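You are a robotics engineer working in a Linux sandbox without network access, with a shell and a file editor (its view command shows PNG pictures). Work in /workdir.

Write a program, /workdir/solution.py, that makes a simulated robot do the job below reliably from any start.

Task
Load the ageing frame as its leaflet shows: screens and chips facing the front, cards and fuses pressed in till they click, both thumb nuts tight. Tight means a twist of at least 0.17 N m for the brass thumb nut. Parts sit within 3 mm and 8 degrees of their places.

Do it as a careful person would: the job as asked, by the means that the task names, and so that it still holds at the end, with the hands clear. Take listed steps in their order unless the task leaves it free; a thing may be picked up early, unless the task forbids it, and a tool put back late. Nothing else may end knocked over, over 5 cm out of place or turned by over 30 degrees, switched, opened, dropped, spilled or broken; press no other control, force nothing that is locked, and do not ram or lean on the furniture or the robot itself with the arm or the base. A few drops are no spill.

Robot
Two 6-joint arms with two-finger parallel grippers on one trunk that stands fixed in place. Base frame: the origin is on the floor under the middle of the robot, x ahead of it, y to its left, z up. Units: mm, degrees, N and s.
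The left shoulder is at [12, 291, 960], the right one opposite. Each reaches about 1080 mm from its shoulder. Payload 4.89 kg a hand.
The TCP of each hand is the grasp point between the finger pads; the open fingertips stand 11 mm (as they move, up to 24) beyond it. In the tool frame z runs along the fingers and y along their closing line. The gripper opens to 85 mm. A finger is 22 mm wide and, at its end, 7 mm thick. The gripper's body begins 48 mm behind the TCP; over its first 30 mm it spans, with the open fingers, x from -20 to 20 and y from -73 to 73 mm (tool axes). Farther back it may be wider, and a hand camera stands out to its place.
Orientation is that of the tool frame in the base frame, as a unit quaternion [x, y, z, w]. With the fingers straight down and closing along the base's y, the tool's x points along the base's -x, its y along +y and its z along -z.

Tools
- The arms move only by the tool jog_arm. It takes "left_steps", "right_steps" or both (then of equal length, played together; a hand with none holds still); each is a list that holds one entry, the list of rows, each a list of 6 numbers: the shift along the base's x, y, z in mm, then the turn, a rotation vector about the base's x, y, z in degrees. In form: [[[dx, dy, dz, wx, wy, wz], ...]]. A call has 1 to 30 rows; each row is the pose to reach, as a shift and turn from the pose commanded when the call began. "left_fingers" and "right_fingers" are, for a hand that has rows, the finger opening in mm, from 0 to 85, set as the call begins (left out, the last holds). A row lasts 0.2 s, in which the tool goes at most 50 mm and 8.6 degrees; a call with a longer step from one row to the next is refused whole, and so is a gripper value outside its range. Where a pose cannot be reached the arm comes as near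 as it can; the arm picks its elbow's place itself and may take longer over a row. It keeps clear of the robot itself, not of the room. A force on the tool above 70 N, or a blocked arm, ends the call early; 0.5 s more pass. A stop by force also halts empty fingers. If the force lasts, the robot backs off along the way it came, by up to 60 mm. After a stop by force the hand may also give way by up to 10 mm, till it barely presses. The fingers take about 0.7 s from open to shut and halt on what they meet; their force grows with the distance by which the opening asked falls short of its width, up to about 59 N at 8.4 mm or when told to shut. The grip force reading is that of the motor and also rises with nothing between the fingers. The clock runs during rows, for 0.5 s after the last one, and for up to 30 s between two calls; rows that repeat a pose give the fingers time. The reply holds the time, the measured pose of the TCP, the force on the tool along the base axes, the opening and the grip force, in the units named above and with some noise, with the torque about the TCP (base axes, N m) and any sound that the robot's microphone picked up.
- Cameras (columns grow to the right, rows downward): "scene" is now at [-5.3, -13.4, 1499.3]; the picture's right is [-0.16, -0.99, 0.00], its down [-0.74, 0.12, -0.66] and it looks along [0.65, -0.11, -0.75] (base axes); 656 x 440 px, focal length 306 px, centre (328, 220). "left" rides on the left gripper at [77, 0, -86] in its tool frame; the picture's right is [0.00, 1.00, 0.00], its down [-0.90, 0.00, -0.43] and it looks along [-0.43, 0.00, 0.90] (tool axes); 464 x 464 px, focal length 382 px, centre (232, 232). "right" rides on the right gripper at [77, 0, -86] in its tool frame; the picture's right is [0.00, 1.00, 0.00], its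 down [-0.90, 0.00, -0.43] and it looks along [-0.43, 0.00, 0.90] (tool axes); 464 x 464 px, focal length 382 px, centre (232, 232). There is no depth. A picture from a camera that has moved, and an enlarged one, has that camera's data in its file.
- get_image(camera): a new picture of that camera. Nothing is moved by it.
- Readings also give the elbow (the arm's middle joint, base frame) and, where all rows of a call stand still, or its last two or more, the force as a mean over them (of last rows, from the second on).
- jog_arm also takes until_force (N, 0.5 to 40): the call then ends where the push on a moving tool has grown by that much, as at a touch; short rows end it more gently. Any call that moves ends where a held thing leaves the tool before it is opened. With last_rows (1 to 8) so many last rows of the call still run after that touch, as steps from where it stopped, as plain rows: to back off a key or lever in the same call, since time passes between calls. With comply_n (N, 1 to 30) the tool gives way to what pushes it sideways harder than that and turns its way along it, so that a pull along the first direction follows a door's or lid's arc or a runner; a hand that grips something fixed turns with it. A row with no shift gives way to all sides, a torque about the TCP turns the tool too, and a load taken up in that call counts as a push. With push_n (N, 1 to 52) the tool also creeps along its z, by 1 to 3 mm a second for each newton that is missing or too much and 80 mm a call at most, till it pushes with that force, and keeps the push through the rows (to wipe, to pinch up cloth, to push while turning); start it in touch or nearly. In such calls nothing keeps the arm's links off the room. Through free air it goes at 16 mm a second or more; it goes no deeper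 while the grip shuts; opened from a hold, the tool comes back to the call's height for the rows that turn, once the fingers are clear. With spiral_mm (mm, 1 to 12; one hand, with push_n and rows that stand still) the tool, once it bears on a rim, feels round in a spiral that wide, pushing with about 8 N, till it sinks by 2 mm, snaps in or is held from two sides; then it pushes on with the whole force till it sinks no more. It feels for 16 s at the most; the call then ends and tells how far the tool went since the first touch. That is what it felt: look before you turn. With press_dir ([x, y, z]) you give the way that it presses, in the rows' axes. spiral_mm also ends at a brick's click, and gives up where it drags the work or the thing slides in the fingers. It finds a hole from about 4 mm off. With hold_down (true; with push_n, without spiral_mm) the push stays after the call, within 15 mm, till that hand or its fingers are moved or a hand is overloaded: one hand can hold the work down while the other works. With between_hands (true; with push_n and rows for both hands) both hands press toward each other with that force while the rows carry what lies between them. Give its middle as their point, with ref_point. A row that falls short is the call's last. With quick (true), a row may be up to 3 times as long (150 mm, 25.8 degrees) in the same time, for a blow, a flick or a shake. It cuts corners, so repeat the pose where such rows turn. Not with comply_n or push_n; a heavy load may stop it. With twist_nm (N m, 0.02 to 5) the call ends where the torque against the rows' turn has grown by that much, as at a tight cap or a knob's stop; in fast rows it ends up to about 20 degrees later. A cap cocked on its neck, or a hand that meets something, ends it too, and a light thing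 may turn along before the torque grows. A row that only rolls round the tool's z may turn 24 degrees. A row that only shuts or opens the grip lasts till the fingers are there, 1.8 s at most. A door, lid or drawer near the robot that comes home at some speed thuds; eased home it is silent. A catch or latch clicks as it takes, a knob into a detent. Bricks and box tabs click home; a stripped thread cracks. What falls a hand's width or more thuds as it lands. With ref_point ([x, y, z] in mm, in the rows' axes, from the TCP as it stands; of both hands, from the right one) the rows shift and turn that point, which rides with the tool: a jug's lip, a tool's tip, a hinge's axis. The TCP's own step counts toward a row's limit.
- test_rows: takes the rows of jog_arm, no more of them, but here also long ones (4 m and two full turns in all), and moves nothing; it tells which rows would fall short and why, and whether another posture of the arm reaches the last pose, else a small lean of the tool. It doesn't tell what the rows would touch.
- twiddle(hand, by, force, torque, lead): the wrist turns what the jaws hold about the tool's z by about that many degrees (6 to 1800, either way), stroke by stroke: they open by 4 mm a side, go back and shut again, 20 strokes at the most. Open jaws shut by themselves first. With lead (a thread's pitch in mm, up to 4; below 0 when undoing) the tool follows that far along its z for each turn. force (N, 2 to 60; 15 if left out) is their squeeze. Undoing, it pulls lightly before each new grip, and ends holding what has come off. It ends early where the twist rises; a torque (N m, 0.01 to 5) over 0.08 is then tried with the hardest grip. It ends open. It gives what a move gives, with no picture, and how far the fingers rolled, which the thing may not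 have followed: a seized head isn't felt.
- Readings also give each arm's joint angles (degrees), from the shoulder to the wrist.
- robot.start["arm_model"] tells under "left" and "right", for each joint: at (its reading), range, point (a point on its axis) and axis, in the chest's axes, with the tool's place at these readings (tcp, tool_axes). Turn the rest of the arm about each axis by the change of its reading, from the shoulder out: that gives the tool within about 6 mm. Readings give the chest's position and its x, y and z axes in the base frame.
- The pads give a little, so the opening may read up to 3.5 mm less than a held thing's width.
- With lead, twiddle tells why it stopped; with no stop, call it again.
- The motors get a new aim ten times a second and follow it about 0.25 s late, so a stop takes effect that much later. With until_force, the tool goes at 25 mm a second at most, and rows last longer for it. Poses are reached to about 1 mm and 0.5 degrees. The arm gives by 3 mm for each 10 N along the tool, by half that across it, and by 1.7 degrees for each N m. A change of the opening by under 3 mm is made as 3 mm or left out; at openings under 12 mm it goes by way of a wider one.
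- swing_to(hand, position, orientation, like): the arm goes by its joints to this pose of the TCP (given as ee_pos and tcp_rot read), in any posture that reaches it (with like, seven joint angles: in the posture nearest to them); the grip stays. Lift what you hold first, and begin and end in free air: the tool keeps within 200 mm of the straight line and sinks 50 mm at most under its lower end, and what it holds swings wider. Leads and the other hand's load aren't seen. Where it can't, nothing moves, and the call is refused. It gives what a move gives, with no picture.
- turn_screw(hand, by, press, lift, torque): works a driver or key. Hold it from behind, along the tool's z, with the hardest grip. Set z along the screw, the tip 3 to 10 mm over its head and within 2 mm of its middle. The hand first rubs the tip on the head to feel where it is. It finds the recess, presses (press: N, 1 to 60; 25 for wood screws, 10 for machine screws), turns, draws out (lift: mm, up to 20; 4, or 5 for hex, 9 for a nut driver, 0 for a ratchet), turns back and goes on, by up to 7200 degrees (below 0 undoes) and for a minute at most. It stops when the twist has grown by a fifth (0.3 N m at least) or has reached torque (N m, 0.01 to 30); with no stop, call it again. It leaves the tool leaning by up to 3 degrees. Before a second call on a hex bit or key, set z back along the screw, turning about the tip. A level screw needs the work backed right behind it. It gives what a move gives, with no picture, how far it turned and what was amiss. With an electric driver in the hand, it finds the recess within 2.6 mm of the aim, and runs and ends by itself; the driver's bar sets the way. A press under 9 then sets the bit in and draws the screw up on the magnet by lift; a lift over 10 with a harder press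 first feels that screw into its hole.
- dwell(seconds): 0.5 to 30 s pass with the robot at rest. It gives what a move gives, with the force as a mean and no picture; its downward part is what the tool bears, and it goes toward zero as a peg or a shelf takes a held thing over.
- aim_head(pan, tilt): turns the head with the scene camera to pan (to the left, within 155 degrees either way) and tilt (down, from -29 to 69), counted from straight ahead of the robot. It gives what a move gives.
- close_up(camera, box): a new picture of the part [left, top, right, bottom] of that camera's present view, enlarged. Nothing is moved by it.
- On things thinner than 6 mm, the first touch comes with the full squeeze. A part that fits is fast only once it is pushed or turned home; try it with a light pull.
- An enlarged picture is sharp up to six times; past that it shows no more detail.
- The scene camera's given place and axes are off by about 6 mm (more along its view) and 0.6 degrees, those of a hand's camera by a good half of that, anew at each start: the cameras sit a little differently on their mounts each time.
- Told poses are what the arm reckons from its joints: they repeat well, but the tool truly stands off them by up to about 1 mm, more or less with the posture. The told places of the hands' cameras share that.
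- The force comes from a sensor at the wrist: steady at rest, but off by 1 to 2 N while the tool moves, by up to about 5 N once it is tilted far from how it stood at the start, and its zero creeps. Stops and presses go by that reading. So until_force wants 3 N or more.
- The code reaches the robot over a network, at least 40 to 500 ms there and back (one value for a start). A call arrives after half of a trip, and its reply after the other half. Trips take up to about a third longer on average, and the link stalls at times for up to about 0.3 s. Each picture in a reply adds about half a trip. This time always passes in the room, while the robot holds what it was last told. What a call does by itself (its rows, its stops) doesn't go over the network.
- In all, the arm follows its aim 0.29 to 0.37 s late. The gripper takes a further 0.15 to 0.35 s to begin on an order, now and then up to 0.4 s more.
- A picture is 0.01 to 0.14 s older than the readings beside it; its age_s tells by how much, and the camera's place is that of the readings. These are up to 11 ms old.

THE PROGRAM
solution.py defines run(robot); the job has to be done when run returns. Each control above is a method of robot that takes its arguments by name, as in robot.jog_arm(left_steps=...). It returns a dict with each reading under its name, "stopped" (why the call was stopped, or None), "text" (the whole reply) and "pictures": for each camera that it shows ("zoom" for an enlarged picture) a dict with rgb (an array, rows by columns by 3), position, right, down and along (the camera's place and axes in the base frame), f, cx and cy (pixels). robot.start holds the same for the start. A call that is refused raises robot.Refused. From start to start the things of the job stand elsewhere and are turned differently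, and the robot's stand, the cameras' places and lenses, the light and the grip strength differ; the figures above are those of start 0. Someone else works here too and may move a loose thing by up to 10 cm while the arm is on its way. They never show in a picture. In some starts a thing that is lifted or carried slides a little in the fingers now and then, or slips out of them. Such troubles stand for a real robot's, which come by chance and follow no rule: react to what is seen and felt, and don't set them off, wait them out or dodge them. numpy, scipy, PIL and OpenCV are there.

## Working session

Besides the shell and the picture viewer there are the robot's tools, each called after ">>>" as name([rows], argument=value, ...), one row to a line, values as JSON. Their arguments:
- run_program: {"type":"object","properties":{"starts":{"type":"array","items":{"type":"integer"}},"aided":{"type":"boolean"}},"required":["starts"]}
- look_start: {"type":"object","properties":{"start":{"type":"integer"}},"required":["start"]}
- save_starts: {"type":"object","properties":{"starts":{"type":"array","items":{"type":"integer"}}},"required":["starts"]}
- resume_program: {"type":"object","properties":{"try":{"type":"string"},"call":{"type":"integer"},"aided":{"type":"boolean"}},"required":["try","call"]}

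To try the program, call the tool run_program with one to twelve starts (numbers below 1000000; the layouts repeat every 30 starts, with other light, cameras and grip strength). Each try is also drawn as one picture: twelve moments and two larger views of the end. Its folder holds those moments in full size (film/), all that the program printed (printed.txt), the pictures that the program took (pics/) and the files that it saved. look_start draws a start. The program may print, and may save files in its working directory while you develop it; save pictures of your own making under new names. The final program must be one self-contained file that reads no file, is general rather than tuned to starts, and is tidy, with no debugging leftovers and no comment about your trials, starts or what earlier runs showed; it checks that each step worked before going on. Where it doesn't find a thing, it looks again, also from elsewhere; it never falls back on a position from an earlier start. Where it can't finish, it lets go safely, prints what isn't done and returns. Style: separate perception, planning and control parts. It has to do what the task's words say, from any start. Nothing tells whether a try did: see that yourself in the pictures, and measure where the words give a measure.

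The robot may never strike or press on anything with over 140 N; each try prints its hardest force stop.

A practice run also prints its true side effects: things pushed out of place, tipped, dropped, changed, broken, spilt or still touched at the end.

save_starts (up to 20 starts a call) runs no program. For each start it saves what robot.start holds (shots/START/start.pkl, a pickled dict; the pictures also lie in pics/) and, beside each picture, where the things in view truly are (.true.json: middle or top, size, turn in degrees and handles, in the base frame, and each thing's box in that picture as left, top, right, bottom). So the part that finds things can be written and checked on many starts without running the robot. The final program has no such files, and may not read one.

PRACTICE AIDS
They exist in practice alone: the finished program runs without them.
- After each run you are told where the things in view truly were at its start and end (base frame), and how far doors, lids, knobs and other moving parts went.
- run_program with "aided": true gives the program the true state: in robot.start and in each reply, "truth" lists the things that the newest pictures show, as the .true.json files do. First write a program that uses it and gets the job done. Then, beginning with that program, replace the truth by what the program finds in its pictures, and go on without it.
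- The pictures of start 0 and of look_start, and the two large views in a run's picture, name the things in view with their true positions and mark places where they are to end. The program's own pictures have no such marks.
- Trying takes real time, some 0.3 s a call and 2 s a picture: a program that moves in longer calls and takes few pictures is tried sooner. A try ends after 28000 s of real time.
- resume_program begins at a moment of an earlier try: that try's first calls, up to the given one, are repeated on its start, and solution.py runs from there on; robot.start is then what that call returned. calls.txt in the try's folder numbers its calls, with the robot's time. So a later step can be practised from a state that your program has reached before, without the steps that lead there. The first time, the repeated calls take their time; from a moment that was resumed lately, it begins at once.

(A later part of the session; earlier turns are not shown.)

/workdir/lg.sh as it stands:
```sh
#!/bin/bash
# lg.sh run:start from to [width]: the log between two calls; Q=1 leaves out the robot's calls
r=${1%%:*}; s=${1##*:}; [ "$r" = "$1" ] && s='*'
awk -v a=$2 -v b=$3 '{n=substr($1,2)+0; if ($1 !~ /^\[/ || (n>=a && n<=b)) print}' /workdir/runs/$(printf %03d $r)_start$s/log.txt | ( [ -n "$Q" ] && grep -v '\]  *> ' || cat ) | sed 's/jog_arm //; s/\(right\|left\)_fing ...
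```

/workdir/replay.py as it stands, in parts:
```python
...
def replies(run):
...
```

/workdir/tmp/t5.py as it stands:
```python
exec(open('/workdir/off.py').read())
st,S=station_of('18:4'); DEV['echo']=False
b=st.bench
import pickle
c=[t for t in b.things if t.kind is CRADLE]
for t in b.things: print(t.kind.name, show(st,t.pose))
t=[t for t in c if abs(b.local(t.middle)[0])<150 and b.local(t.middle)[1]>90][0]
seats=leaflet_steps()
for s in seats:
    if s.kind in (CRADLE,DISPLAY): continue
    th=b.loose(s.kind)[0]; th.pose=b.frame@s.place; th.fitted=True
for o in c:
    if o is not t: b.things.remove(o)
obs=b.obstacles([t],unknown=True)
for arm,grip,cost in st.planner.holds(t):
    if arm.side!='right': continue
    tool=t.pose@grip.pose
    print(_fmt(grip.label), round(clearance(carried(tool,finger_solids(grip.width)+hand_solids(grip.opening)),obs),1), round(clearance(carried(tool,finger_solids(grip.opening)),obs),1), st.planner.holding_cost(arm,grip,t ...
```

```bash
cd /workdir && Q=1 ./lg.sh 18:4 0 9999 170 | grep -v settle | head -230
```

```text
[4 6s] frame [ 610.25 -191.5 768. ] -45 0.78
[12 23s] calibrated right [ 613.41 -185.6 768.89] -44.88 [ 1.06 -1.1 0.89 0.12 2.24 1.35 -4.05 0.17 0.22 -0.12] 0.97
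[17 39s] feel top True -1.49
[18 41s] calibrated right [ 613.42 -185.34 767.43] -45.15 [-0.18 0.19 0.03 -0.26 2.51 1.15 -2.82 0.24 0.19 0.12] 0.97
[23 45s] leaflet [ 6. 208. -28.] -48.15 0.54
[23 45s] found blue pattern card [212.39 84.68 15.05] -44.94 1.02 score 0.92 0.56
[23 45s] found green driver card [212.32 153.02 15.05] -45.02 1.27 score 0.89 0.62
[23 45s] found green driver card [212.2 118.92 15.05] -45 1.61 score 0.84 0.66
[23 45s] found green driver card [212.3 50.59 15.05] -45.14 1.30 score 0.85 0.62
[23 45s] found green driver card [212.04 16.42 15.05] -45.11 1.31 score 0.82 0.64
[23 45s] found clamp bar [ 10.26 167.42 -24. ] -45.59 0.01 score 0.89 1
[23 45s] found thumb nut [ 41.78 -139.75 -19. ] -0.23 0 score 0.90 0.72
[23 45s] found thumb nut [ 114.06 -152.94 -19. ] -0.25 0 score 0.89 0.94
[23 45s] facing cradle -0.91 0.99 0.86
[23 45s] found cradle [-236.65 87.15 -20.87] -29.58 0.01 score 0.69 0.99
[23 45s] facing cradle -1.03 0.90 0.82
[23 45s] found cradle [-310.35 -36.46 -20.87] -132.67 0.01 score 0.60 0.90
[23 45s] facing cradle -0.94 0.99 0.84
[23 45s] found cradle [-279.49 206.32 -20.87] -1.92 0.01 score 0.74 0.99
[23 45s] found display [-266.97 -38.14 30. ] -45.14 2.08 score 0.90 0.89
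[23 45s] found display [-266.88 -72.33 30. ] -45.11 1.44 score 0.92 0.86
[23 45s] found display [-267.57 -140.75 30. ] -45.03 0.35 score 0.76 0.74
[23 45s] found display [-266.66 -106.47 30. ] -45.12 0.79 score 0.71 0.80
[23 45s] rack candidate [ 202.63 -182.27 -28. ] 0.10 0.17 0.03
[23 45s] rack candidate [ 203. -140.62 -28. ] 0.17 0.30 0.05
[23 45s] rack candidate [-172. -96. -28.] 0.08 0 0
[23 45s] rack candidate [-281.88 -88.4 -28. ] 0.16 0.17 0
[23 45s] rack candidate [199.27 -88.64 -28. ] 0.16 0.37 0.06
[23 45s] rack candidate [-194. -58. -28.] 0.10 0 0
[23 45s] rack candidate [203.09 -27.92 -28. ] 0.12 0.32 0.04
[23 45s] rack candidate [-337.88 -23.66 -28. ] 0.20 0.43 0
[23 45s] rack candidate [-192. -22. -28.] 0.11 0 0
[23 45s] rack candidate [-284. -12. -28.] 0.13 0 0
[23 45s] rack candidate [199.04 10.86 -28. ] 0.11 0.09 0.03
[23 45s] rack candidate [-192. 16. -28.] 0.15 0 0
[23 45s] rack candidate [196.45 71.77 -28. ] 0.14 0 0
[27 59s] rack [200.2 -87.95 -28. ] [0.93 0.69 0. ] 0.56
[27 59s] facing fuse -0.21 0.50 0.57
[27 59s] found fuse [ 195.07 -160.34 -25.4 ] 123.48 89.92 score 0.75 0.50
[27 59s] found fuse [200.34 -37.22 -10.3 ] -44.66 0 score 0.65 1
[27 59s] found fuse [200.27 -71.4 -10.3 ] -44.54 0 score 0.66 0.92
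[27 59s] found fuse [ 200.3 -105.5 -10.3] -44.78 0 score 0.62 0.92
[27 59s] search (cradle) [ -20. -110. -28.]
[32 64s] search (cradle) [-20. 110. -28.]
[37 68s] facing cradle -1.05 0.95 0.90
[37 68s] found cradle [-85.93 112.04 -20.86] -46.96 0.01 score 0.73 0.95
[37 68s] MOVE pattern card seat right ((0, 0, 39), 0, 0, 4.50) 0.36 from [212.37 85.37 -24. 1.02 0.02 0.2 ]
[39 73s] inspect blue pattern card 0 [212.49 87.11 -23.98 2.12 0.09 -0.27] moved [ 1.32 1.15 0.02 0.83 -0.73 -0.47] 1 160
[46 86s] take -0.41 8.10 [ 0.16 0.11 -0.51] [-0.15 -0.24 0.38]
[50 92s] as taken [-0.04 0.19 -0.03 -0.31 0.06 0.15] 0.83 130
[50 92s] in hand [-0.04 0.19 -0.03 -0.31 0.06 0.15] 0.83 130
[50 92s] frame as seen [-0.14 -0.11 0.02] 0.72 80
[53 97s] above [-87.97 63.61 15.21 -0.21 -0.15 -0.03]
[55 101s] contact [-88.14 63.21 1.41 -0.25 -0.04 -0.03]
[56 103s] push 12 [-88.33 62.95 0.31 -0.08 0.15 -0.03]
[57 105s] eased [-88.33 62.95 0.31 -0.08 0.15 -0.03]
[61 110s] seated [-89.05 63.11 0.65 -0.18 1.06 -0.07] 0.94 ()
[61 110s] MOVE driver card 1 seat right ((0, 0, 39), 0, 0, 4.50) 0.37 from [212.03 17.32 -23.99 1.31 0.01 0.03]
[63 114s] inspect green driver card 0 [212.86 19.48 -23.96 2.77 0.03 -0.08] moved [ 2.12 0.94 0.02 1.04 -1.02 -0.12] 1 161
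[69 125s] take -0.40 8.10 [-0.34 -0.33 -0.42] [ 0.12 -0.18 0.15]
[73 132s] as taken [-0.2 -0.08 -0.09 0.2 0.01 0.02] 0.91 126
[73 132s] in hand [-0.2 -0.08 -0.09 0.2 0.01 0.02] 0.91 126
[73 132s] frame as seen [-0.27 -0.16 0.02] 0.99 154
[74 134s] above [-31.82 63.08 15.28 -0.05 -0.23 0.1 ]
[76 138s] contact [-31.61 62.73 5.88 -0.05 -0.23 0.1 ]
[77 139s] push 12 [-31.99 62.82 0.28 -0.1 -0.13 0.1 ]
[78 141s] eased [-31.99 62.82 0.28 -0.1 -0.13 0.1 ]
[82 146s] seated [-32.68 63.29 0.86 0.13 0.74 -0.02] 0.99 (([-31.81 63.5 22.57], (768, 812), -45, 0))
[82 146s] MOVE driver card 2 seat right ((0, 0, 39), 0, 0, 4.50) 0.36 from [212.29 51.47 -23.99 1.3 0.01 0.01]
[84 150s] inspect green driver card 0 [213.02 53.61 -23.96 2.99 0.03 -0.01] moved [ 2.02 0.99 0.03 1.21 -1.18 -0.02] 1 162
[91 163s] take -0.30 8.10 [ 0.05 0.7 -0.26] [ 0.08 0.25 -0.02]
[95 170s] as taken [ 0.11 0.09 0.07 -0.04 0.11 0.1 ] 0.90 132
[95 170s] in hand [ 0.11 0.09 0.07 -0.04 0.11 0.1 ] 0.90 132
[95 170s] frame as seen [-0.3 -0.04 0.01] 1 156
[98 174s] above [12.51 63.16 15.06 0.11 -0.11 0.27]
[100 178s] contact [12.37 63.44 6.06 0.11 -0.11 0.27]
[101 179s] push 12 [12.23 63.53 5.86 0.05 -0.26 0.27]
[102 181s] push 25 [12.09 63.3 -0.34 0.11 -0.11 0.27]
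[103 182s] eased [12.09 63.3 -0.34 0.11 -0.11 0.27]
[107 188s] seated [11.19 63.32 0.23 0.06 0.7 0.02] 1 (([12.03 63.61 22.57], (768, 812), -45, 0))
[107 188s] MOVE driver card 3 seat right ((0, 0, 39), 0, 0, 4.50) 0.36 from [212.31 153.89 -23.99 1.27 0.02 0.13]
[109 191s] inspect green driver card 0 [212.56 155.38 -23.96 2.97 0.04 0.04] moved [ 1.24 0.87 0.03 1.21 -1.19 -0.09] 0.99 161
[116 204s] take 0.40 8.10 [-0.19 0.35 0.42] [0.01 0.03 0.29]
[120 211s] as taken [-0.11 0.1 -0.06 -0.06 0.05 0.09] 0.92 130
[120 211s] in hand [-0.11 0.1 -0.06 -0.06 0.05 0.09] 0.92 130
[120 211s] frame as seen [-0.19 0.08 0.02] 0.92 145
[121 213s] above [56.27 63.3 15.6 -0.16 -0. -0.12]
[123 217s] contact [55.88 63.11 5.8 -0.2 0.1 -0.12]
[124 218s] push 12 [55.92 63.25 5.71 -0.28 -0.3 -0.12]
[125 220s] push 25 [55.95 63.33 0.3 -0.2 0.1 -0.12]
[126 222s] eased [55.98 63.36 0.3 -0.09 0.15 -0.08]
[130 227s] seated [55.46 63.29 0.11 0.26 0.46 -0.22] 1 ()
[130 227s] MOVE driver card 4 seat right ((0, 0, 39), 0, 0, 4.50) 0.38 from [212.19 120.01 -23.99 1.61 0.02 0.14]
[132 230s] inspect green driver card 0 [212.54 121.92 -23.95 3.33 0.04 0.02] moved [ 1.6 1.1 0.04 1.23 -1.21 -0.13] 1 162
[139 243s] take -0.09 8.10 [ 0.35 -0.05 0. ] [-0.03 -0.09 0.05]
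[143 250s] as taken [-0.16 0.05 -0.04 0.15 0.01 0.08] 0.92 135
[143 250s] in hand [-0.16 0.05 -0.04 0.15 0.01 0.08] 0.92 135
[143 250s] frame as seen [0.14 0.17 0.03] 0.97 123
[146 254s] above [99.8 64.06 15.3 0.13 0.16 0.03]
[148 259s] contact [100.22 63.77 1.7 0.13 0.16 0.03]
[149 260s] push 12 [99.84 63.25 0.4 0.02 0.12 0.03]
[150 262s] eased [99.77 63.18 0.4 0.02 0.12 0.03]
[154 267s] seated [99.19 63.78 0.29 0.14 0.97 -0.15] 1 (([99.71 63.84 22.57], (768, 812), -45, 0))
[154 267s] MOVE fuse 1 seat right ((0, 0, 14), 0, 0, 4) 0.23 from [ 200.3 -105.5 -23.3 0. 0. 0.37]
[156 270s] inspect fuse 0 [ 200.64 -104.34 -23.31 -0. -0. -0.23] moved [ 1.06 0.57 -0. -0. 0. -0.6 ] 1 145
[163 283s] take 0.28 5.30 [ 0.48 -0.15 0.18] [-0.04 -0.11 -0.02]
[167 289s] as taken [-0.06 0. -0.05 0. -0.01 -0. ] 1 20
[167 289s] in hand [-0.06 0. -0.05 0. -0.01 -0. ] 1 20
[167 289s] frame as seen [ 0. -0.25 0. ] 0.60 48
[170 294s] above [-32.15 23.19 14.94 0.11 -0.08 0.22]
[172 297s] contact [-31.94 22.97 7.04 0.11 -0.08 0.22]
[173 298s] push 12 [-31.8 22.97 6.14 0.11 -0.08 0.22]
[174 300s] eased [-31.87 22.9 6.14 0.11 -0.08 0.22]
[177 302s] as taken [ 0.06 0. 0.04 -0. 0.01 0. ] 1 20
[177 302s] in hand [ 0.06 0. 0.04 -0. 0.01 0. ] 1 20
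[177 302s] frame as seen [-0.01 -0.26 0.01] 0.65 46
[178 304s] above [-31.66 23.04 15.1 -0.15 -0.05 0.12]
[180 306s] contact [-31.58 22.83 7.3 -0.15 -0.05 0.12]
[181 308s] push 12 [-31.36 23.08 5.6 -0.19 0.05 0.12]
[182 310s] push 25 [-31.06 22.98 5. -0.25 -0.1 0.12]
[183 311s] push 50 [-31.24 23.14 -0.6 -0.11 -0.16 0.12]
[184 313s] eased [-31.31 23.06 -0.6 -0.11 -0.16 0.12]
[189 320s] seated [-31.3 23.21 0.63 0.61 -0.08 0.21] 1 (([-31. 23.2 11.57], (769, 788), -45, 0))
[189 320s] MOVE fuse 2 seat right ((0, 0, 14), 0, 0, 4) 0.23 from [200.27 -71.4 -23.3 0. 0. 0.6 ]
[191 323s] inspect fuse 0 [200.51 -70.29 -23.31 -0. -0. -0.31] moved [ 0.96 0.61 -0. -0. 0. -0.91] 1 145
[196 334s] take -0.42 5.30 [-0.19 -0.03 -0.53] [ 0.06 -0.15 -0.08]
[200 339s] as taken [-0.05 -0. -0.04 -0. -0.01 0. ] 1 20
[200 339s] in hand [-0.05 -0. -0.04 -0. -0.01 0. ] 1 20
[200 339s] frame as seen [-0.01 -0.07 0. ] 0.62 42
[202 342s] above [12.12 23. 15.54 -0.04 -0.06 -0.14]
[204 346s] contact [12.39 23.25 7.14 0.02 0.09 -0.03]
[205 347s] push 12 [12.31 23.18 5.94 0.02 0.09 -0.03]
[206 349s] push 25 [12.53 23.25 4.44 0.02 0.09 -0.03]
[207 350s] push 50 [12.83 23.24 0.64 0.26 -0.18 -0.03]
[208 352s] eased [12.83 23.24 0.64 0.26 -0.18 -0.03]
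[213 359s] seated [12.91 23.43 0.52 0.64 -0.16 0.2 ] 1 (([12.84 23.31 11.57], (769, 788), -45, 0))
[213 359s] MOVE fuse 3 seat right ((0, 0, 14), 0, 0, 4) 0.23 from [200.34 -37.22 -23.3 0. 0. 0.48]
[215 362s] inspect fuse 0 [200.62 -36.31 -23.31 -0. -0. -0.3 ] moved [ 0.84 0.45 -0. -0. 0. -0.78] 1 145
[220 373s] take 0.18 5.30 [-0.24 0.01 0.08] [0.09 0.21 0.16]
[224 378s] as taken [-0.01 -0. -0.02 -0. -0.01 0. ] 1 20
[224 378s] in hand [-0.01 -0. -0.02 -0. -0.01 0. ] 1 20
[224 378s] frame as seen [-0.02 0.1 -0. ] 0.68 44
[225 380s] above [56.07 23.04 14.91 -0.17 0.01 0.12]
[227 383s] contact [56. 23.11 7.01 -0.17 0.01 0.12]
[228 384s] push 12 [56.36 23.32 6.11 -0.17 0.01 0.12]
[229 386s] eased [56.43 23.25 6.11 -0.17 0.01 0.12]
[232 388s] as taken [ 0.02 0. 0.01 -0. -0. 0. ] 1 20
[232 388s] in hand [ 0.02 0. 0.01 -0. -0. 0. ] 1 20
[232 388s] frame as seen [-0.03 -0.1 0. ] 0.86 44
[233 390s] above [56.12 23.35 16. 0.13 -0.11 -0.14]
[235 393s] contact [55.98 23.07 7.2 0.13 -0.11 -0.04]
[236 394s] push 12 [56.42 23.11 5.7 0.07 -0.26 -0.04]
[237 396s] push 25 [56.63 23.32 5.3 0.07 -0.26 -0.04]
[238 397s] push 50 [56.94 23.46 0.01 0.31 -0.54 -0.03]
[239 399s] eased [56.78 23.43 0. 0.37 -0.39 -0.03]
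[244 406s] seated [56.63 23.29 0.83 0.03 -0.23 -0.03] 1 (([56.68 23.42 11.57], (769, 788), -45, 0))
[246 411s] facing fuse -0.86 0.80 0.80
[246 411s] inspect fuse 0 [ 191.42 -172.25 -25.27 13.72 120.75 119.86] moved [-0.18 1.35 0.13 -0.33 0.28 -1.73] 0.80 143
[248 416s] facing fuse -0.76 1 1
[248 416s] facing fuse -1.40 0.90 0.90
[248 416s] inspect fuse 1 [ 191.31 -172.32 -20.66 14.68 130.76 116.44] moved [-0.13 0.03 4.74 -1.16 7.5 3.25] 0.90 316
[248 416s] MOVE fuse 4 (rest, [ 50.81 -35.81 2.6 84.92 35.18 35.18]) right ((0, -1.80, 13), -90, -75, 3) 19.40 from [ 191.31 -172.32 -20.66 14.68 130.76 116.44]
[250 421s] facing fuse -0.37 0.99 0.99
[250 421s] facing fuse -1.98 0.91 0.92
[250 421s] inspect fuse 2 [ 191.43 -172.39 -20.44 15.17 131.79 116.48] moved [ 0.04 -0.14 0.22 0.35 0.84 0.36] 0.91 395
[257 435s] take -1.96 18.90 [ 0.43 0.14 -1.83] [-0.12 -0.16 0.05]
[261 442s] as taken [ 0.34 0. 0.29 -0. 0.26 0.01] 1 57
[261 442s] in hand [ 0.34 0. 0.29 -0. 0.26 0.01] 1 57
[261 442s] frame as seen [0. 0. 0.] 0 0
[264 447s] above [ 50.74 -35.72 14.69 84.69 35.39 34.95]
[266 450s] contact [ 50.67 -35.79 6.59 84.69 35.39 34.95]
[270 458s] facing fuse -0.48 0.95 0.77
[270 458s] inspect fuse 0 [ 48.44 -35.31 6.47 84.38 35.91 34. ] moved [-1.23 1.92 -0.12 0.02 0.98 -0.24] 0.95 118
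[272 462s] facing fuse -0.35 1 1
[272 462s] facing fuse -0.83 0.94 0.94
[272 462s] inspect fuse 1 [ 50.46 -35.54 2.04 84.13 36.02 34.09] moved [ 1.26 -1.6 -4.43 -0.19 0.1 0.16] 0.94 231
[272 462s] MOVE fuse 4 seat right ((0, -1.80, 14.50), -90, -35, 3) 9.49 from [ 50.46 -35.54 2.6 84.94 35.13 35.13]
[274 468s] facing fuse -0.10 1 1
[274 468s] facing fuse -0.96 0.97 0.96
[274 468s] inspect fuse 2 [ 50.28 -35.53 2.6 84.37 36.57 33.61] moved [-0.13 0.14 0. 0.2 1.91 0.02] 0.97 390
[281 482s] take -0.91 18.90 [ 0.93 -0.41 0.1 ] [-0.12 -0.27 0.04]
[285 490s] as taken [ 0.03 0. -0.05 0. -0.04 -0.01] 1 98
[285 490s] in hand [ 0.03 0. -0.05 0. -0.04 -0.01] 1 98
[285 490s] frame as seen [ 0.01 1.59 -0. ] 0.92 100
[286 492s] above [100.43 24.75 15.21 0.14 0.09 179.87]
[288 494s] contact [100.53 24.84 8.37 0.16 0.27 179.99]
[289 496s] push 12 [ 100.93 24.93 6.08 0.05 0.69 -179.96]
[290 497s] push 25 [ 100.93 24.98 5.58 0.47 1.99 -179.78]
[291 499s] push 50 [ 100.45 25.14 0.22 0.56 3.42 -179.53]
[292 501s] eased [ 100.48 24.88 0.45 0.05 0.08 -179.9 ]
[296 506s] seated [100.44 23.2 1.61 0.29 0.5 179.97] 1 (([100.52 23.53 11.57], (770, 789), 135, 1))
[296 506s] MOVE clamp bar seat right ((0, 0, 1), 0, 0, 5) 0.30 from [ 10.26 167.42 -28. -0.01 0. -0.45]
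[298 511s] inspect clamp bar 0 [ 9.49 167.34 -28. -0.01 0. -0.29] moved [-0.6 0.48 0. 0. 0. 0.16] 1 108
[305 524s] take -0.03 16.10 [-0.2 -0.42 0.07] [-0.4 -0.08 -0.26]
[309 530s] as taken [-0.08 0.08 -0.13 -0.01 0.31 -0.01] 0.92 105
[309 530s] in hand [-0.08 0.08 -0.13 -0.01 0.31 -0.01] 0.92 105
[311 533s] above [-0.01 63.09 68.42 -0.01 -0.03 -0.02]
[313 540s] contact [-0.17 63.37 45.02 -0.03 0.34 0.13]
[315 540s] as taken [-0.02 -0.02 -0. 0. 0.05 0.07] 0.95 102
[315 540s] in hand [-0.02 -0.02 -0. 0. 0.05 0.07] 0.95 102
[315 540s] lies at [-0.08 0.14 0.52 0.25 0.3 0.06]
[319 547s] seated [ 0.45 63.94 43.37 -0.02 -0.15 -0.04] 1 (([ 0.72 63.58 49.57], (813, 821), -45, 0))
[319 547s] MOVE thumb nut 1 seat right ((0, 0, 4.50), 0, 0, 5) 0.06 from [ 41.78 -139.75 -28. -0. -0. 44.92]
[321 551s] inspect thumb nut 0 [ 41.98 -138.77 -27.98 -0. 0. 45.5 ] moved [0.85 0.55 0.02 0. 0. 0.59] 0.96 162
[328 564s] take 0.03 22.30 [-0.47 0.82 0.03] [ 0.12 -0.34 0.21]
[332 570s] as taken [ 0.23 -0.12 0.05 0.01 -0.03 0. ] 0.99 130
[332 570s] in hand [ 0.23 -0.12 0.05 0.01 -0.03 0. ] 0.99 130
[333 572s] above [-133.16 63.14 70.97 -0.19 0.19 90.17]
[335 576s] contact [-132.54 63.69 58.77 -0.31 0.14 90.17]
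[336 643s] twiddle None [-132.96 63.09 54.78 -0.73 -0.5 -79.31]
[337 709s] twiddle None [-132.62 62.41 52.68 -0.38 -0.35 -78.8 ]
[338 744s] twiddle the twist at the wrist rose to the torque asked for [-132.4 62.81 51.77 -0.31 0.4 82.23]
[342 750s] seated [-132.64 62.74 53.74 -0.04 0.05 89.98] 0.91 ()
[342 750s] MOVE thumb nut 2 seat right ((0, 0, 4.50), 0, 0, 5) 0.03 from [ 114.06 -152.94 -28. 0. -0. 44.89]
[344 754s] inspect thumb nut 0 [ 114.29 -151.72 -27.99 -0. -0. 44.65] moved [ 1.03 0.7 0.01 -0. 0. -0.24] 0.96 162
[351 767s] take 0.54 23.60 [0.03 0.14 0.54] [-0.11 0. -0.08]
[355 773s] as taken [-0.14 0.02 -0.17 0. -0.07 -0. ] 0.86 133
[355 773s] in hand [-0.14 0.02 -0.17 0. -0.07 -0. ] 0.86 133
[356 775s] above [132.83 63.43 70.59 0.2 0.13 44.92]
[358 778s] contact [133.36 63.6 58.99 0.09 0.08 44.8 ]
[359 844s] twiddle None [ 133.34 62.93 57.19 -0.25 -0.98 -104.25]
[360 911s] twiddle None [ 133.61 63.06 55.59 -0.03 -1.18 -104. ]
[361 946s] twiddle the twist at the wrist rose to the torque asked for [133.5 63.24 55.69 -0.6 -0.71 46.64]
[365 952s] seated [133.06 63.76 53.34 0.13 0.01 45.05] 0.80 ()
[365 952s] MOVE cradle 1 seat right ((0, 0, 9), 0, 0, 4) 0.23 from [-279.49 206.32 -28. 0. -0.01 43.22]
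[367 956s] facing cradle -1.10 0.96 0.85
[367 956s] inspect cradle 0 [-278.06 204.48 -28.01 0.02 -0.01 43.33] moved [-0.29 -2.31 -0.01 0.01 -0.01 0.11] 0.96 183
[374 970s] take 0.58 20.10 [ 0.54 -0.32 0.48] [-0.01 -0.25 0.32]
[378 978s] as taken [-0.15 0.05 0.12 0.02 -0.34 0.12] 0.99 134
[378 978s] in hand [-0.15 0.05 0.12 0.02 -0.34 0.12] 0.99 134
```

View /workdir/runs/018_start4/film.png

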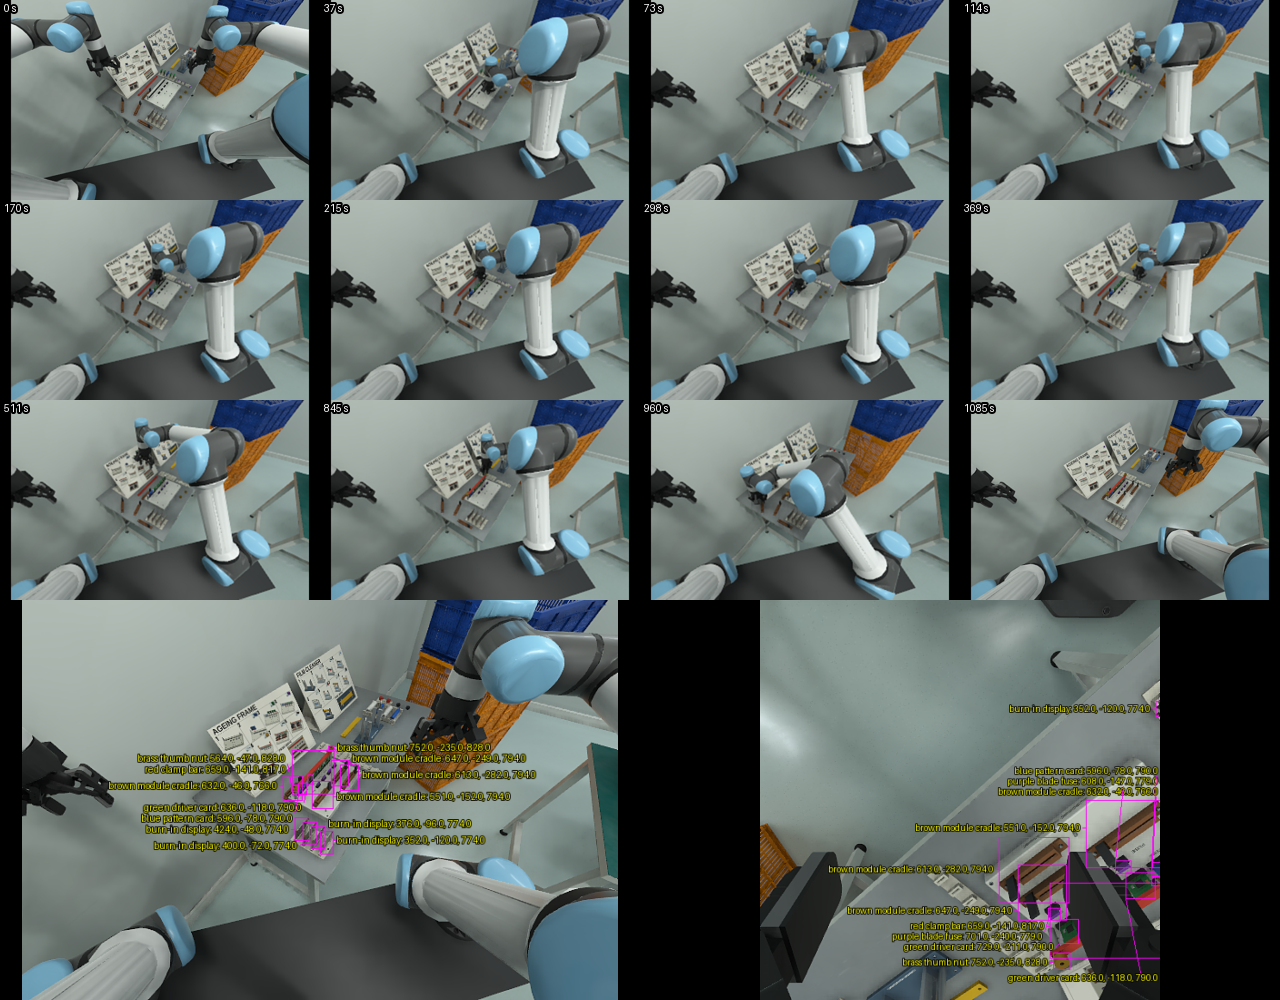

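```bash
cd /workdir && python3 tmp/t5.py 2>&1 | tail -75
```

```text
blue pattern card [212.37  85.37 -24.     1.02   0.02   0.2 ]
green driver card [212.31 153.89 -23.99   1.27   0.02   0.13]
green driver card [212.19 120.01 -23.99   1.61   0.02   0.14]
green driver card [212.29  51.47 -23.99   1.3    0.01   0.01]
green driver card [212.03  17.32 -23.99   1.31   0.01   0.03]
clamp bar [ 10.26 167.42 -28.    -0.01   0.    -0.45]
thumb nut [ 114.06 -152.94  -28.      0.     -0.     44.89]
thumb nut [  41.78 -139.75  -28.     -0.     -0.     44.92]
cradle [-279.49  206.32  -28.      0.     -0.01   43.22]
cradle [-236.65   87.15  -28.      0.     -0.01   15.57]
cradle [-310.35  -36.46  -28.      0.01    0.01  -87.53]
display [-240.21  -34.98  -23.92    2.08   -0.01    0.01]
display [-240.13  -69.76  -23.95    1.44   -0.      0.04]
display [-239.91 -104.51  -23.98    0.79    0.      0.02]
display [-240.83 -139.17  -24.      0.35    0.02    0.12]
fuse [200.34 -37.22 -23.3    0.     0.     0.48]
fuse [200.27 -71.4  -23.3    0.     0.     0.6 ]
fuse [ 200.3  -105.5   -23.3     0.      0.      0.37]
fuse [ 192.51 -173.08  -25.4    12.07  121.3   121.3 ]
cradle [-85.94 112.04 -27.99  -0.01   0.01  -1.82]
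((0, 0, 9), 0, 0, 4) -14.9 -9.2 inf
((0, 0, 9), 0, 10, 4) -15.9 -9.3 inf
((0, 0, 9), 0, -10, 4) -15.4 -9.2 inf
((0, 0, 9), 0, 20, 4) -15.9 -9.4 inf
((0, 0, 9), 0, -20, 4) -16.6 -9.1 inf
((0, 0, 9), 0, 28, 4) -16.5 -9.5 inf
((0, 0, 9), 0, -28, 4) -27.1 -9.1 inf
((-25, 0, 9), 0, 0, 4) -14.9 -8.4 inf
((-25, 0, 9), 0, 10, 4) -15.3 -8.5 inf
((-25, 0, 9), 0, -10, 4) -20.1 -8.4 inf
((-25, 0, 9), 0, 20, 4) -15.6 -8.6 inf
((-25, 0, 9), 0, -20, 4) -19.9 -8.4 inf
((-25, 0, 9), 0, 28, 4) -16.5 -8.7 inf
((-25, 0, 9), 0, -28, 4) -14.1 -8.3 inf
((0, 0, 9), 180, 0, 4) -14.9 -9.2 inf
((0, 0, 9), 180, 10, 4) -15.4 -9.2 inf
((0, 0, 9), 180, -10, 4) -15.9 -9.3 inf
((0, 0, 9), 180, 20, 4) -16.6 -9.1 inf
((0, 0, 9), 180, -20, 4) -15.9 -9.4 inf
((0, 0, 9), 180, 28, 4) -27.1 -9.1 inf
((0, 0, 9), 180, -28, 4) -16.5 -9.5 inf
((-25, 0, 9), 180, 0, 4) -14.9 -8.4 inf
((-25, 0, 9), 180, 10, 4) -20.1 -8.4 inf
((-25, 0, 9), 180, -10, 4) -15.3 -8.5 inf
((-25, 0, 9), 180, 20, 4) -19.9 -8.4 inf
((-25, 0, 9), 180, -20, 4) -15.6 -8.6 inf
((-25, 0, 9), 180, 28, 4) -14.1 -8.3 inf
((-25, 0, 9), 180, -28, 4) -16.5 -8.7 inf
((40, -6.25, 42), 0, 0, 5) -6.9 -6.9 inf
((40, -6.25, 42), 0, 10, 5) -7.2 -7.2 inf
((40, -6.25, 42), 0, -10, 5) -6.8 -6.8 inf
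((40, -6.25, 42), 0, 20, 5) -7.4 -7.4 inf
((40, -6.25, 42), 0, -20, 5) -6.6 -6.6 inf
((40, -6.25, 42), 0, 28, 5) -7.6 -7.6 inf
((40, -6.25, 42), 0, -28, 5) -7.0 -6.4 inf
((40, -6.25, 42), 180, 0, 5) -6.9 -6.9 inf
((40, -6.25, 42), 180, 10, 5) -6.8 -6.8 inf
((40, -6.25, 42), 180, -10, 5) -7.2 -7.2 inf
((40, -6.25, 42), 180, 20, 5) -6.6 -6.6 inf
((40, -6.25, 42), 180, -20, 5) -7.4 -7.4 inf
((40, -6.25, 42), 180, 28, 5) -7.0 -6.4 inf
((40, -6.25, 42), 180, -28, 5) -7.6 -7.6 inf
```

```bash
cd /workdir && python3 - <<'E'
import replay
for n,name,kw,r in replay.replies('18:4'):
    if name=='twiddle':
        print(n,[k for k in r if not k.startswith(('left_','right_'))]); print('\n'.join(l for l in r['text'].splitlines() if not l.startswith(('left_','right_','chest','head')))); print(r['right_ft_force'],r['right_moment'],r['right_grip_width'])
E
Q=1 ./lg.sh 18:0 440 9999 150 | grep -v 'settle\|as taken\|facing'
```

```text
336 ['stopped', 'text', 'time_s', 'chest position', 'chest axes', 'head pan, tilt', 'fingers rolled', 'strokes', 'truth', 'pictures']
time_s: 642.9
fingers rolled: 1070.0
strokes: 7
[-0.4, 0.0, -0.2] [0.01, -0.05, 0.01] 34.1
337 ['stopped', 'text', 'time_s', 'chest position', 'chest axes', 'head pan, tilt', 'fingers rolled', 'strokes', 'truth', 'pictures']
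time_s: 709.1
fingers rolled: 900.0
strokes: 6
[-0.5, 0.7, -0.7] [-0.09, -0.06, 0.0] 32.9
338 ['stopped', 'text', 'time_s', 'chest position', 'chest axes', 'head pan, tilt', 'fingers rolled', 'strokes', 'truth', 'pictures']
time_s: 744.0
fingers rolled: 181.0
strokes: 4
stopped: the twist at the wrist rose to the torque asked for
[-0.3, 0.7, 0.4] [-0.09, -0.03, 0.0] 32.9
359 ['stopped', 'text', 'time_s', 'chest position', 'chest axes', 'head pan, tilt', 'fingers rolled', 'strokes', 'truth', 'pictures']
time_s: 844.5
fingers rolled: 1050.0
strokes: 7
[-0.6, 0.4, -0.2] [-0.05, -0.09, 0.0] 35.3
360 ['stopped', 'text', 'time_s', 'chest position', 'chest axes', 'head pan, tilt', 'fingers rolled', 'strokes', 'truth', 'pictures']
time_s: 911.0
fingers rolled: 900.0
strokes: 6
[-0.4, 0.4, -0.3] [-0.03, -0.06, 0.0] 34.7
361 ['stopped', 'text', 'time_s', 'chest position', 'chest axes', 'head pan, tilt', 'fingers rolled', 'strokes', 'truth', 'pictures']
time_s: 946.2
fingers rolled: 200.0
strokes: 4
stopped: the twist at the wrist rose to the torque asked for
[-0.7, 0.3, -0.1] [-0.02, -0.1, 0.0] 32.9
[440 1149s] in hand [-0.22 0.17 0.11 0.07 -0.35 0.18] 0.98 146
[442 1152s] above [ 68.01 -69.12 15.98 -0.18 -0.12 -0.16]
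[444 1157s] contact [ 68.34 -69.09 -0.12 -0.14 -0.23 -0.16]
[446 1157s] in hand [-0.15 0.13 0.07 0.09 -0.12 0.09] 0.98 145
[446 1157s] lies at [ 0.37 -0.34 -0.19 -0.4 -0.09 -0.25]
[450 1164s] seated [ 68.16 -68.75 -0.65 0.12 -0.55 0.07] 0.99 (([ 68.57 -68.66 25.98], (768, 820), -45, 0))
[450 1164s] MOVE cradle 4 seat right ((0, 0, 9), 180, 0, 4) 0.38 from [ -76.77 -159.13 -28. 0. -0.03 -155.55]
[452 1167s] inspect cradle 0 [ -77.05 -159.35 -28.02 -0.01 -0.03 -155.34] moved [-0.35 0.05 -0.02 0. 0.01 0.21] 1 173
[459 1180s] take -0.10 20 [ 0.26 -0.4 -0.1 ] [-0.15 -0.3 0.1 ]
[463 1189s] in hand [-0.03 -0.23 -0.13 0.04 -0.31 0.33] 1 123
[465 1193s] above [-67.93 -69.31 16.11 -0.14 0.16 0.16]
[467 1197s] contact [-68.01 -69.4 0.41 -0.34 0.33 0.16]
[469 1197s] in hand [-0.06 -0.2 -0.04 0.08 -0.04 -0.02] 1 122
[469 1197s] lies at [-0.19 -0.08 0.44 0.07 0.45 0.18]
[473 1204s] seated [-68.85 -69.1 -1.35 0.1 0.4 0.45] 1 (([-67.19 -69.03 25.98], (768, 820), -45, 0))
[473 1204s] MOVE display 1 seat right ((2, 0, 38), 0, 0, 5.50) 0.39 from [-238.6 -137.14 -23.97 1.16 0.02 0.07]
[475 1211s] inspect display 0 [-238.45 -138.59 -23.99 0.61 0. 0.16] moved [-0.92 -1.13 -0.02 -0.4 0.38 0.09] 0.87 142
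[482 1224s] take -0.32 2.10 [ 0.44 0.48 -0.42] [-0.35 0.02 -0.03]
[486 1231s] in hand [ 0.05 0.07 0.07 0.17 -0.1 0.09] 0.97 118
[489 1236s] above [ 59.58 -21.1 48.04 -0.07 -0.03 0.03]
[491 1241s] contact [ 60.08 -20.95 13.53 -0.13 -0.18 0.03]
[492 1244s] deeper [ 60.15 -20.96 6.04 -0.07 -0.03 0.03]
[494 1244s] in hand [ 0.01 0.22 0.04 0.14 -0.11 0.19] 0.98 90
[494 1244s] lies at [ 0.27 -0.01 -0.01 -0.24 0.05 -0.16]
[499 1253s] seated [ 59.58 -20.93 4.98 1.07 0.32 0.01] 1 ()
[499 1253s] MOVE display 2 seat right ((2, 0, 38), 0, 0, 5.50) 0.46 from [-237.89 -102.72 -23.94 1.64 -0.01 0.03]
[501 1256s] inspect display 0 [-238.61 -104.67 -23.98 0.66 -0.02 0.17] moved [-1.89 -0.86 -0.04 -0.7 0.69 0.14] 0.86 143
[508 1270s] take -0.13 2.10 [ 0.12 0.56 -0.23] [ 0.01 0.08 -0.19]
[512 1276s] in hand [ 0.01 0.44 -0.11 0.05 0.03 0.23] 0.95 125
[515 1281s] above [-76.03 -21.21 47.62 0.15 -0.06 -0.1 ]
[517 1288s] contact [-75.85 -20.97 6.23 0.1 0.05 -0.1 ]
[519 1288s] in hand [ 0.08 -0.02 -0.03 -0.03 -0.03 -0.04] 0.99 93
[519 1288s] lies at [ 0.09 -0.05 0.26 0.11 -0.08 -0.06]
[523 1295s] seated [-75.25 -19.79 5.53 -1.3 -0.6 0.16] 0.92 ()
[523 1295s] MOVE display 3 seat right ((2, 0, 38), 0, 0, 5.50) 0.48 from [-238.31 -68.25 -23.92 2.19 0. 0.04]
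[525 1298s] inspect display 0 [-238.4 -70.68 -23.98 0.57 -0.03 0.14] moved [-1.78 -1.65 -0.06 -1.17 1.12 0.1 ] 0.89 143
[530 1309s] take -0.14 2.10 [ 0.39 0.54 -0.14] [-0.12 0.15 -0.16]
[534 1315s] in hand [ 0.02 0.34 0.01 0.15 -0.05 0.27] 0.97 115
[537 1320s] above [ 59.9 -68.38 48.1 0.19 -0.13 -0.4 ]
[539 1327s] contact [ 60.54 -68.73 6. 0.19 -0.13 -0.4 ]
[541 1327s] in hand [-0.01 0.14 0.04 0.11 -0.09 0.11] 0.98 90
[541 1327s] lies at [ 0.67 -0.18 -0.04 -0.1 -0.21 -0.52]
[545 1334s] seated [ 60.62 -67.77 5.21 0.28 -0.1 0.13] 0.88 ()
[545 1334s] MOVE display 4 seat right ((2, 0, 38), 0, 0, 5.50) 0.55 from [-238.24 -33.86 -23.88 2.71 -0. 0.02]
[547 1337s] inspect display 0 [-238.61 -36.56 -23.97 0.72 -0.04 0.13] moved [-2.17 -1.65 -0.09 -1.43 1.39 0.11] 0.89 143
[552 1348s] take -0.24 2.10 [ 0.22 0.44 -0.24] [-0.4 -0.17 0. ]
[556 1354s] in hand [ 0.03 0.46 -0.14 0.02 0.16 0.3 ] 0.91 118
[559 1359s] above [-76.19 -69.27 48.46 -0.27 0.01 0.08]
[561 1364s] contact [-76.09 -69.51 14.06 -0.23 -0.1 0.08]
[563 1384s] spiral [-73.68 -67.51 6.17 0.3 0.12 -0.28]
[565 1384s] in hand [ 0.03 -0.06 -0.03 0.01 -0.05 -0.09] 0.98 93
[565 1384s] lies at [ 2.64 -0.65 0.2 0.26 -0.15 -0.19]
[568 1388s] in hand [ 0.07 0.08 -0.12 -0.15 0.11 -0.03] 0.87 119
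[571 1393s] above [-76.36 -68.16 47.42 0.03 0.27 0.05]
[573 1398s] contact [-76.11 -68.19 14.62 -0.08 0.23 0.05]
[574 1401s] spiral [-75.35 -67.9 6.01 -0.45 -0.06 -0.16]
[576 1401s] in hand [ 0.01 -0.03 -0.08 0.02 0.08 -0.04] 0.99 93
[576 1401s] lies at [ 1.17 0.33 0.09 -0.32 0.35 -0.12]
[580 1408s] seated [-74.83 -67.32 5.62 -0.31 -0.25 0.16] 0.89 ()
```

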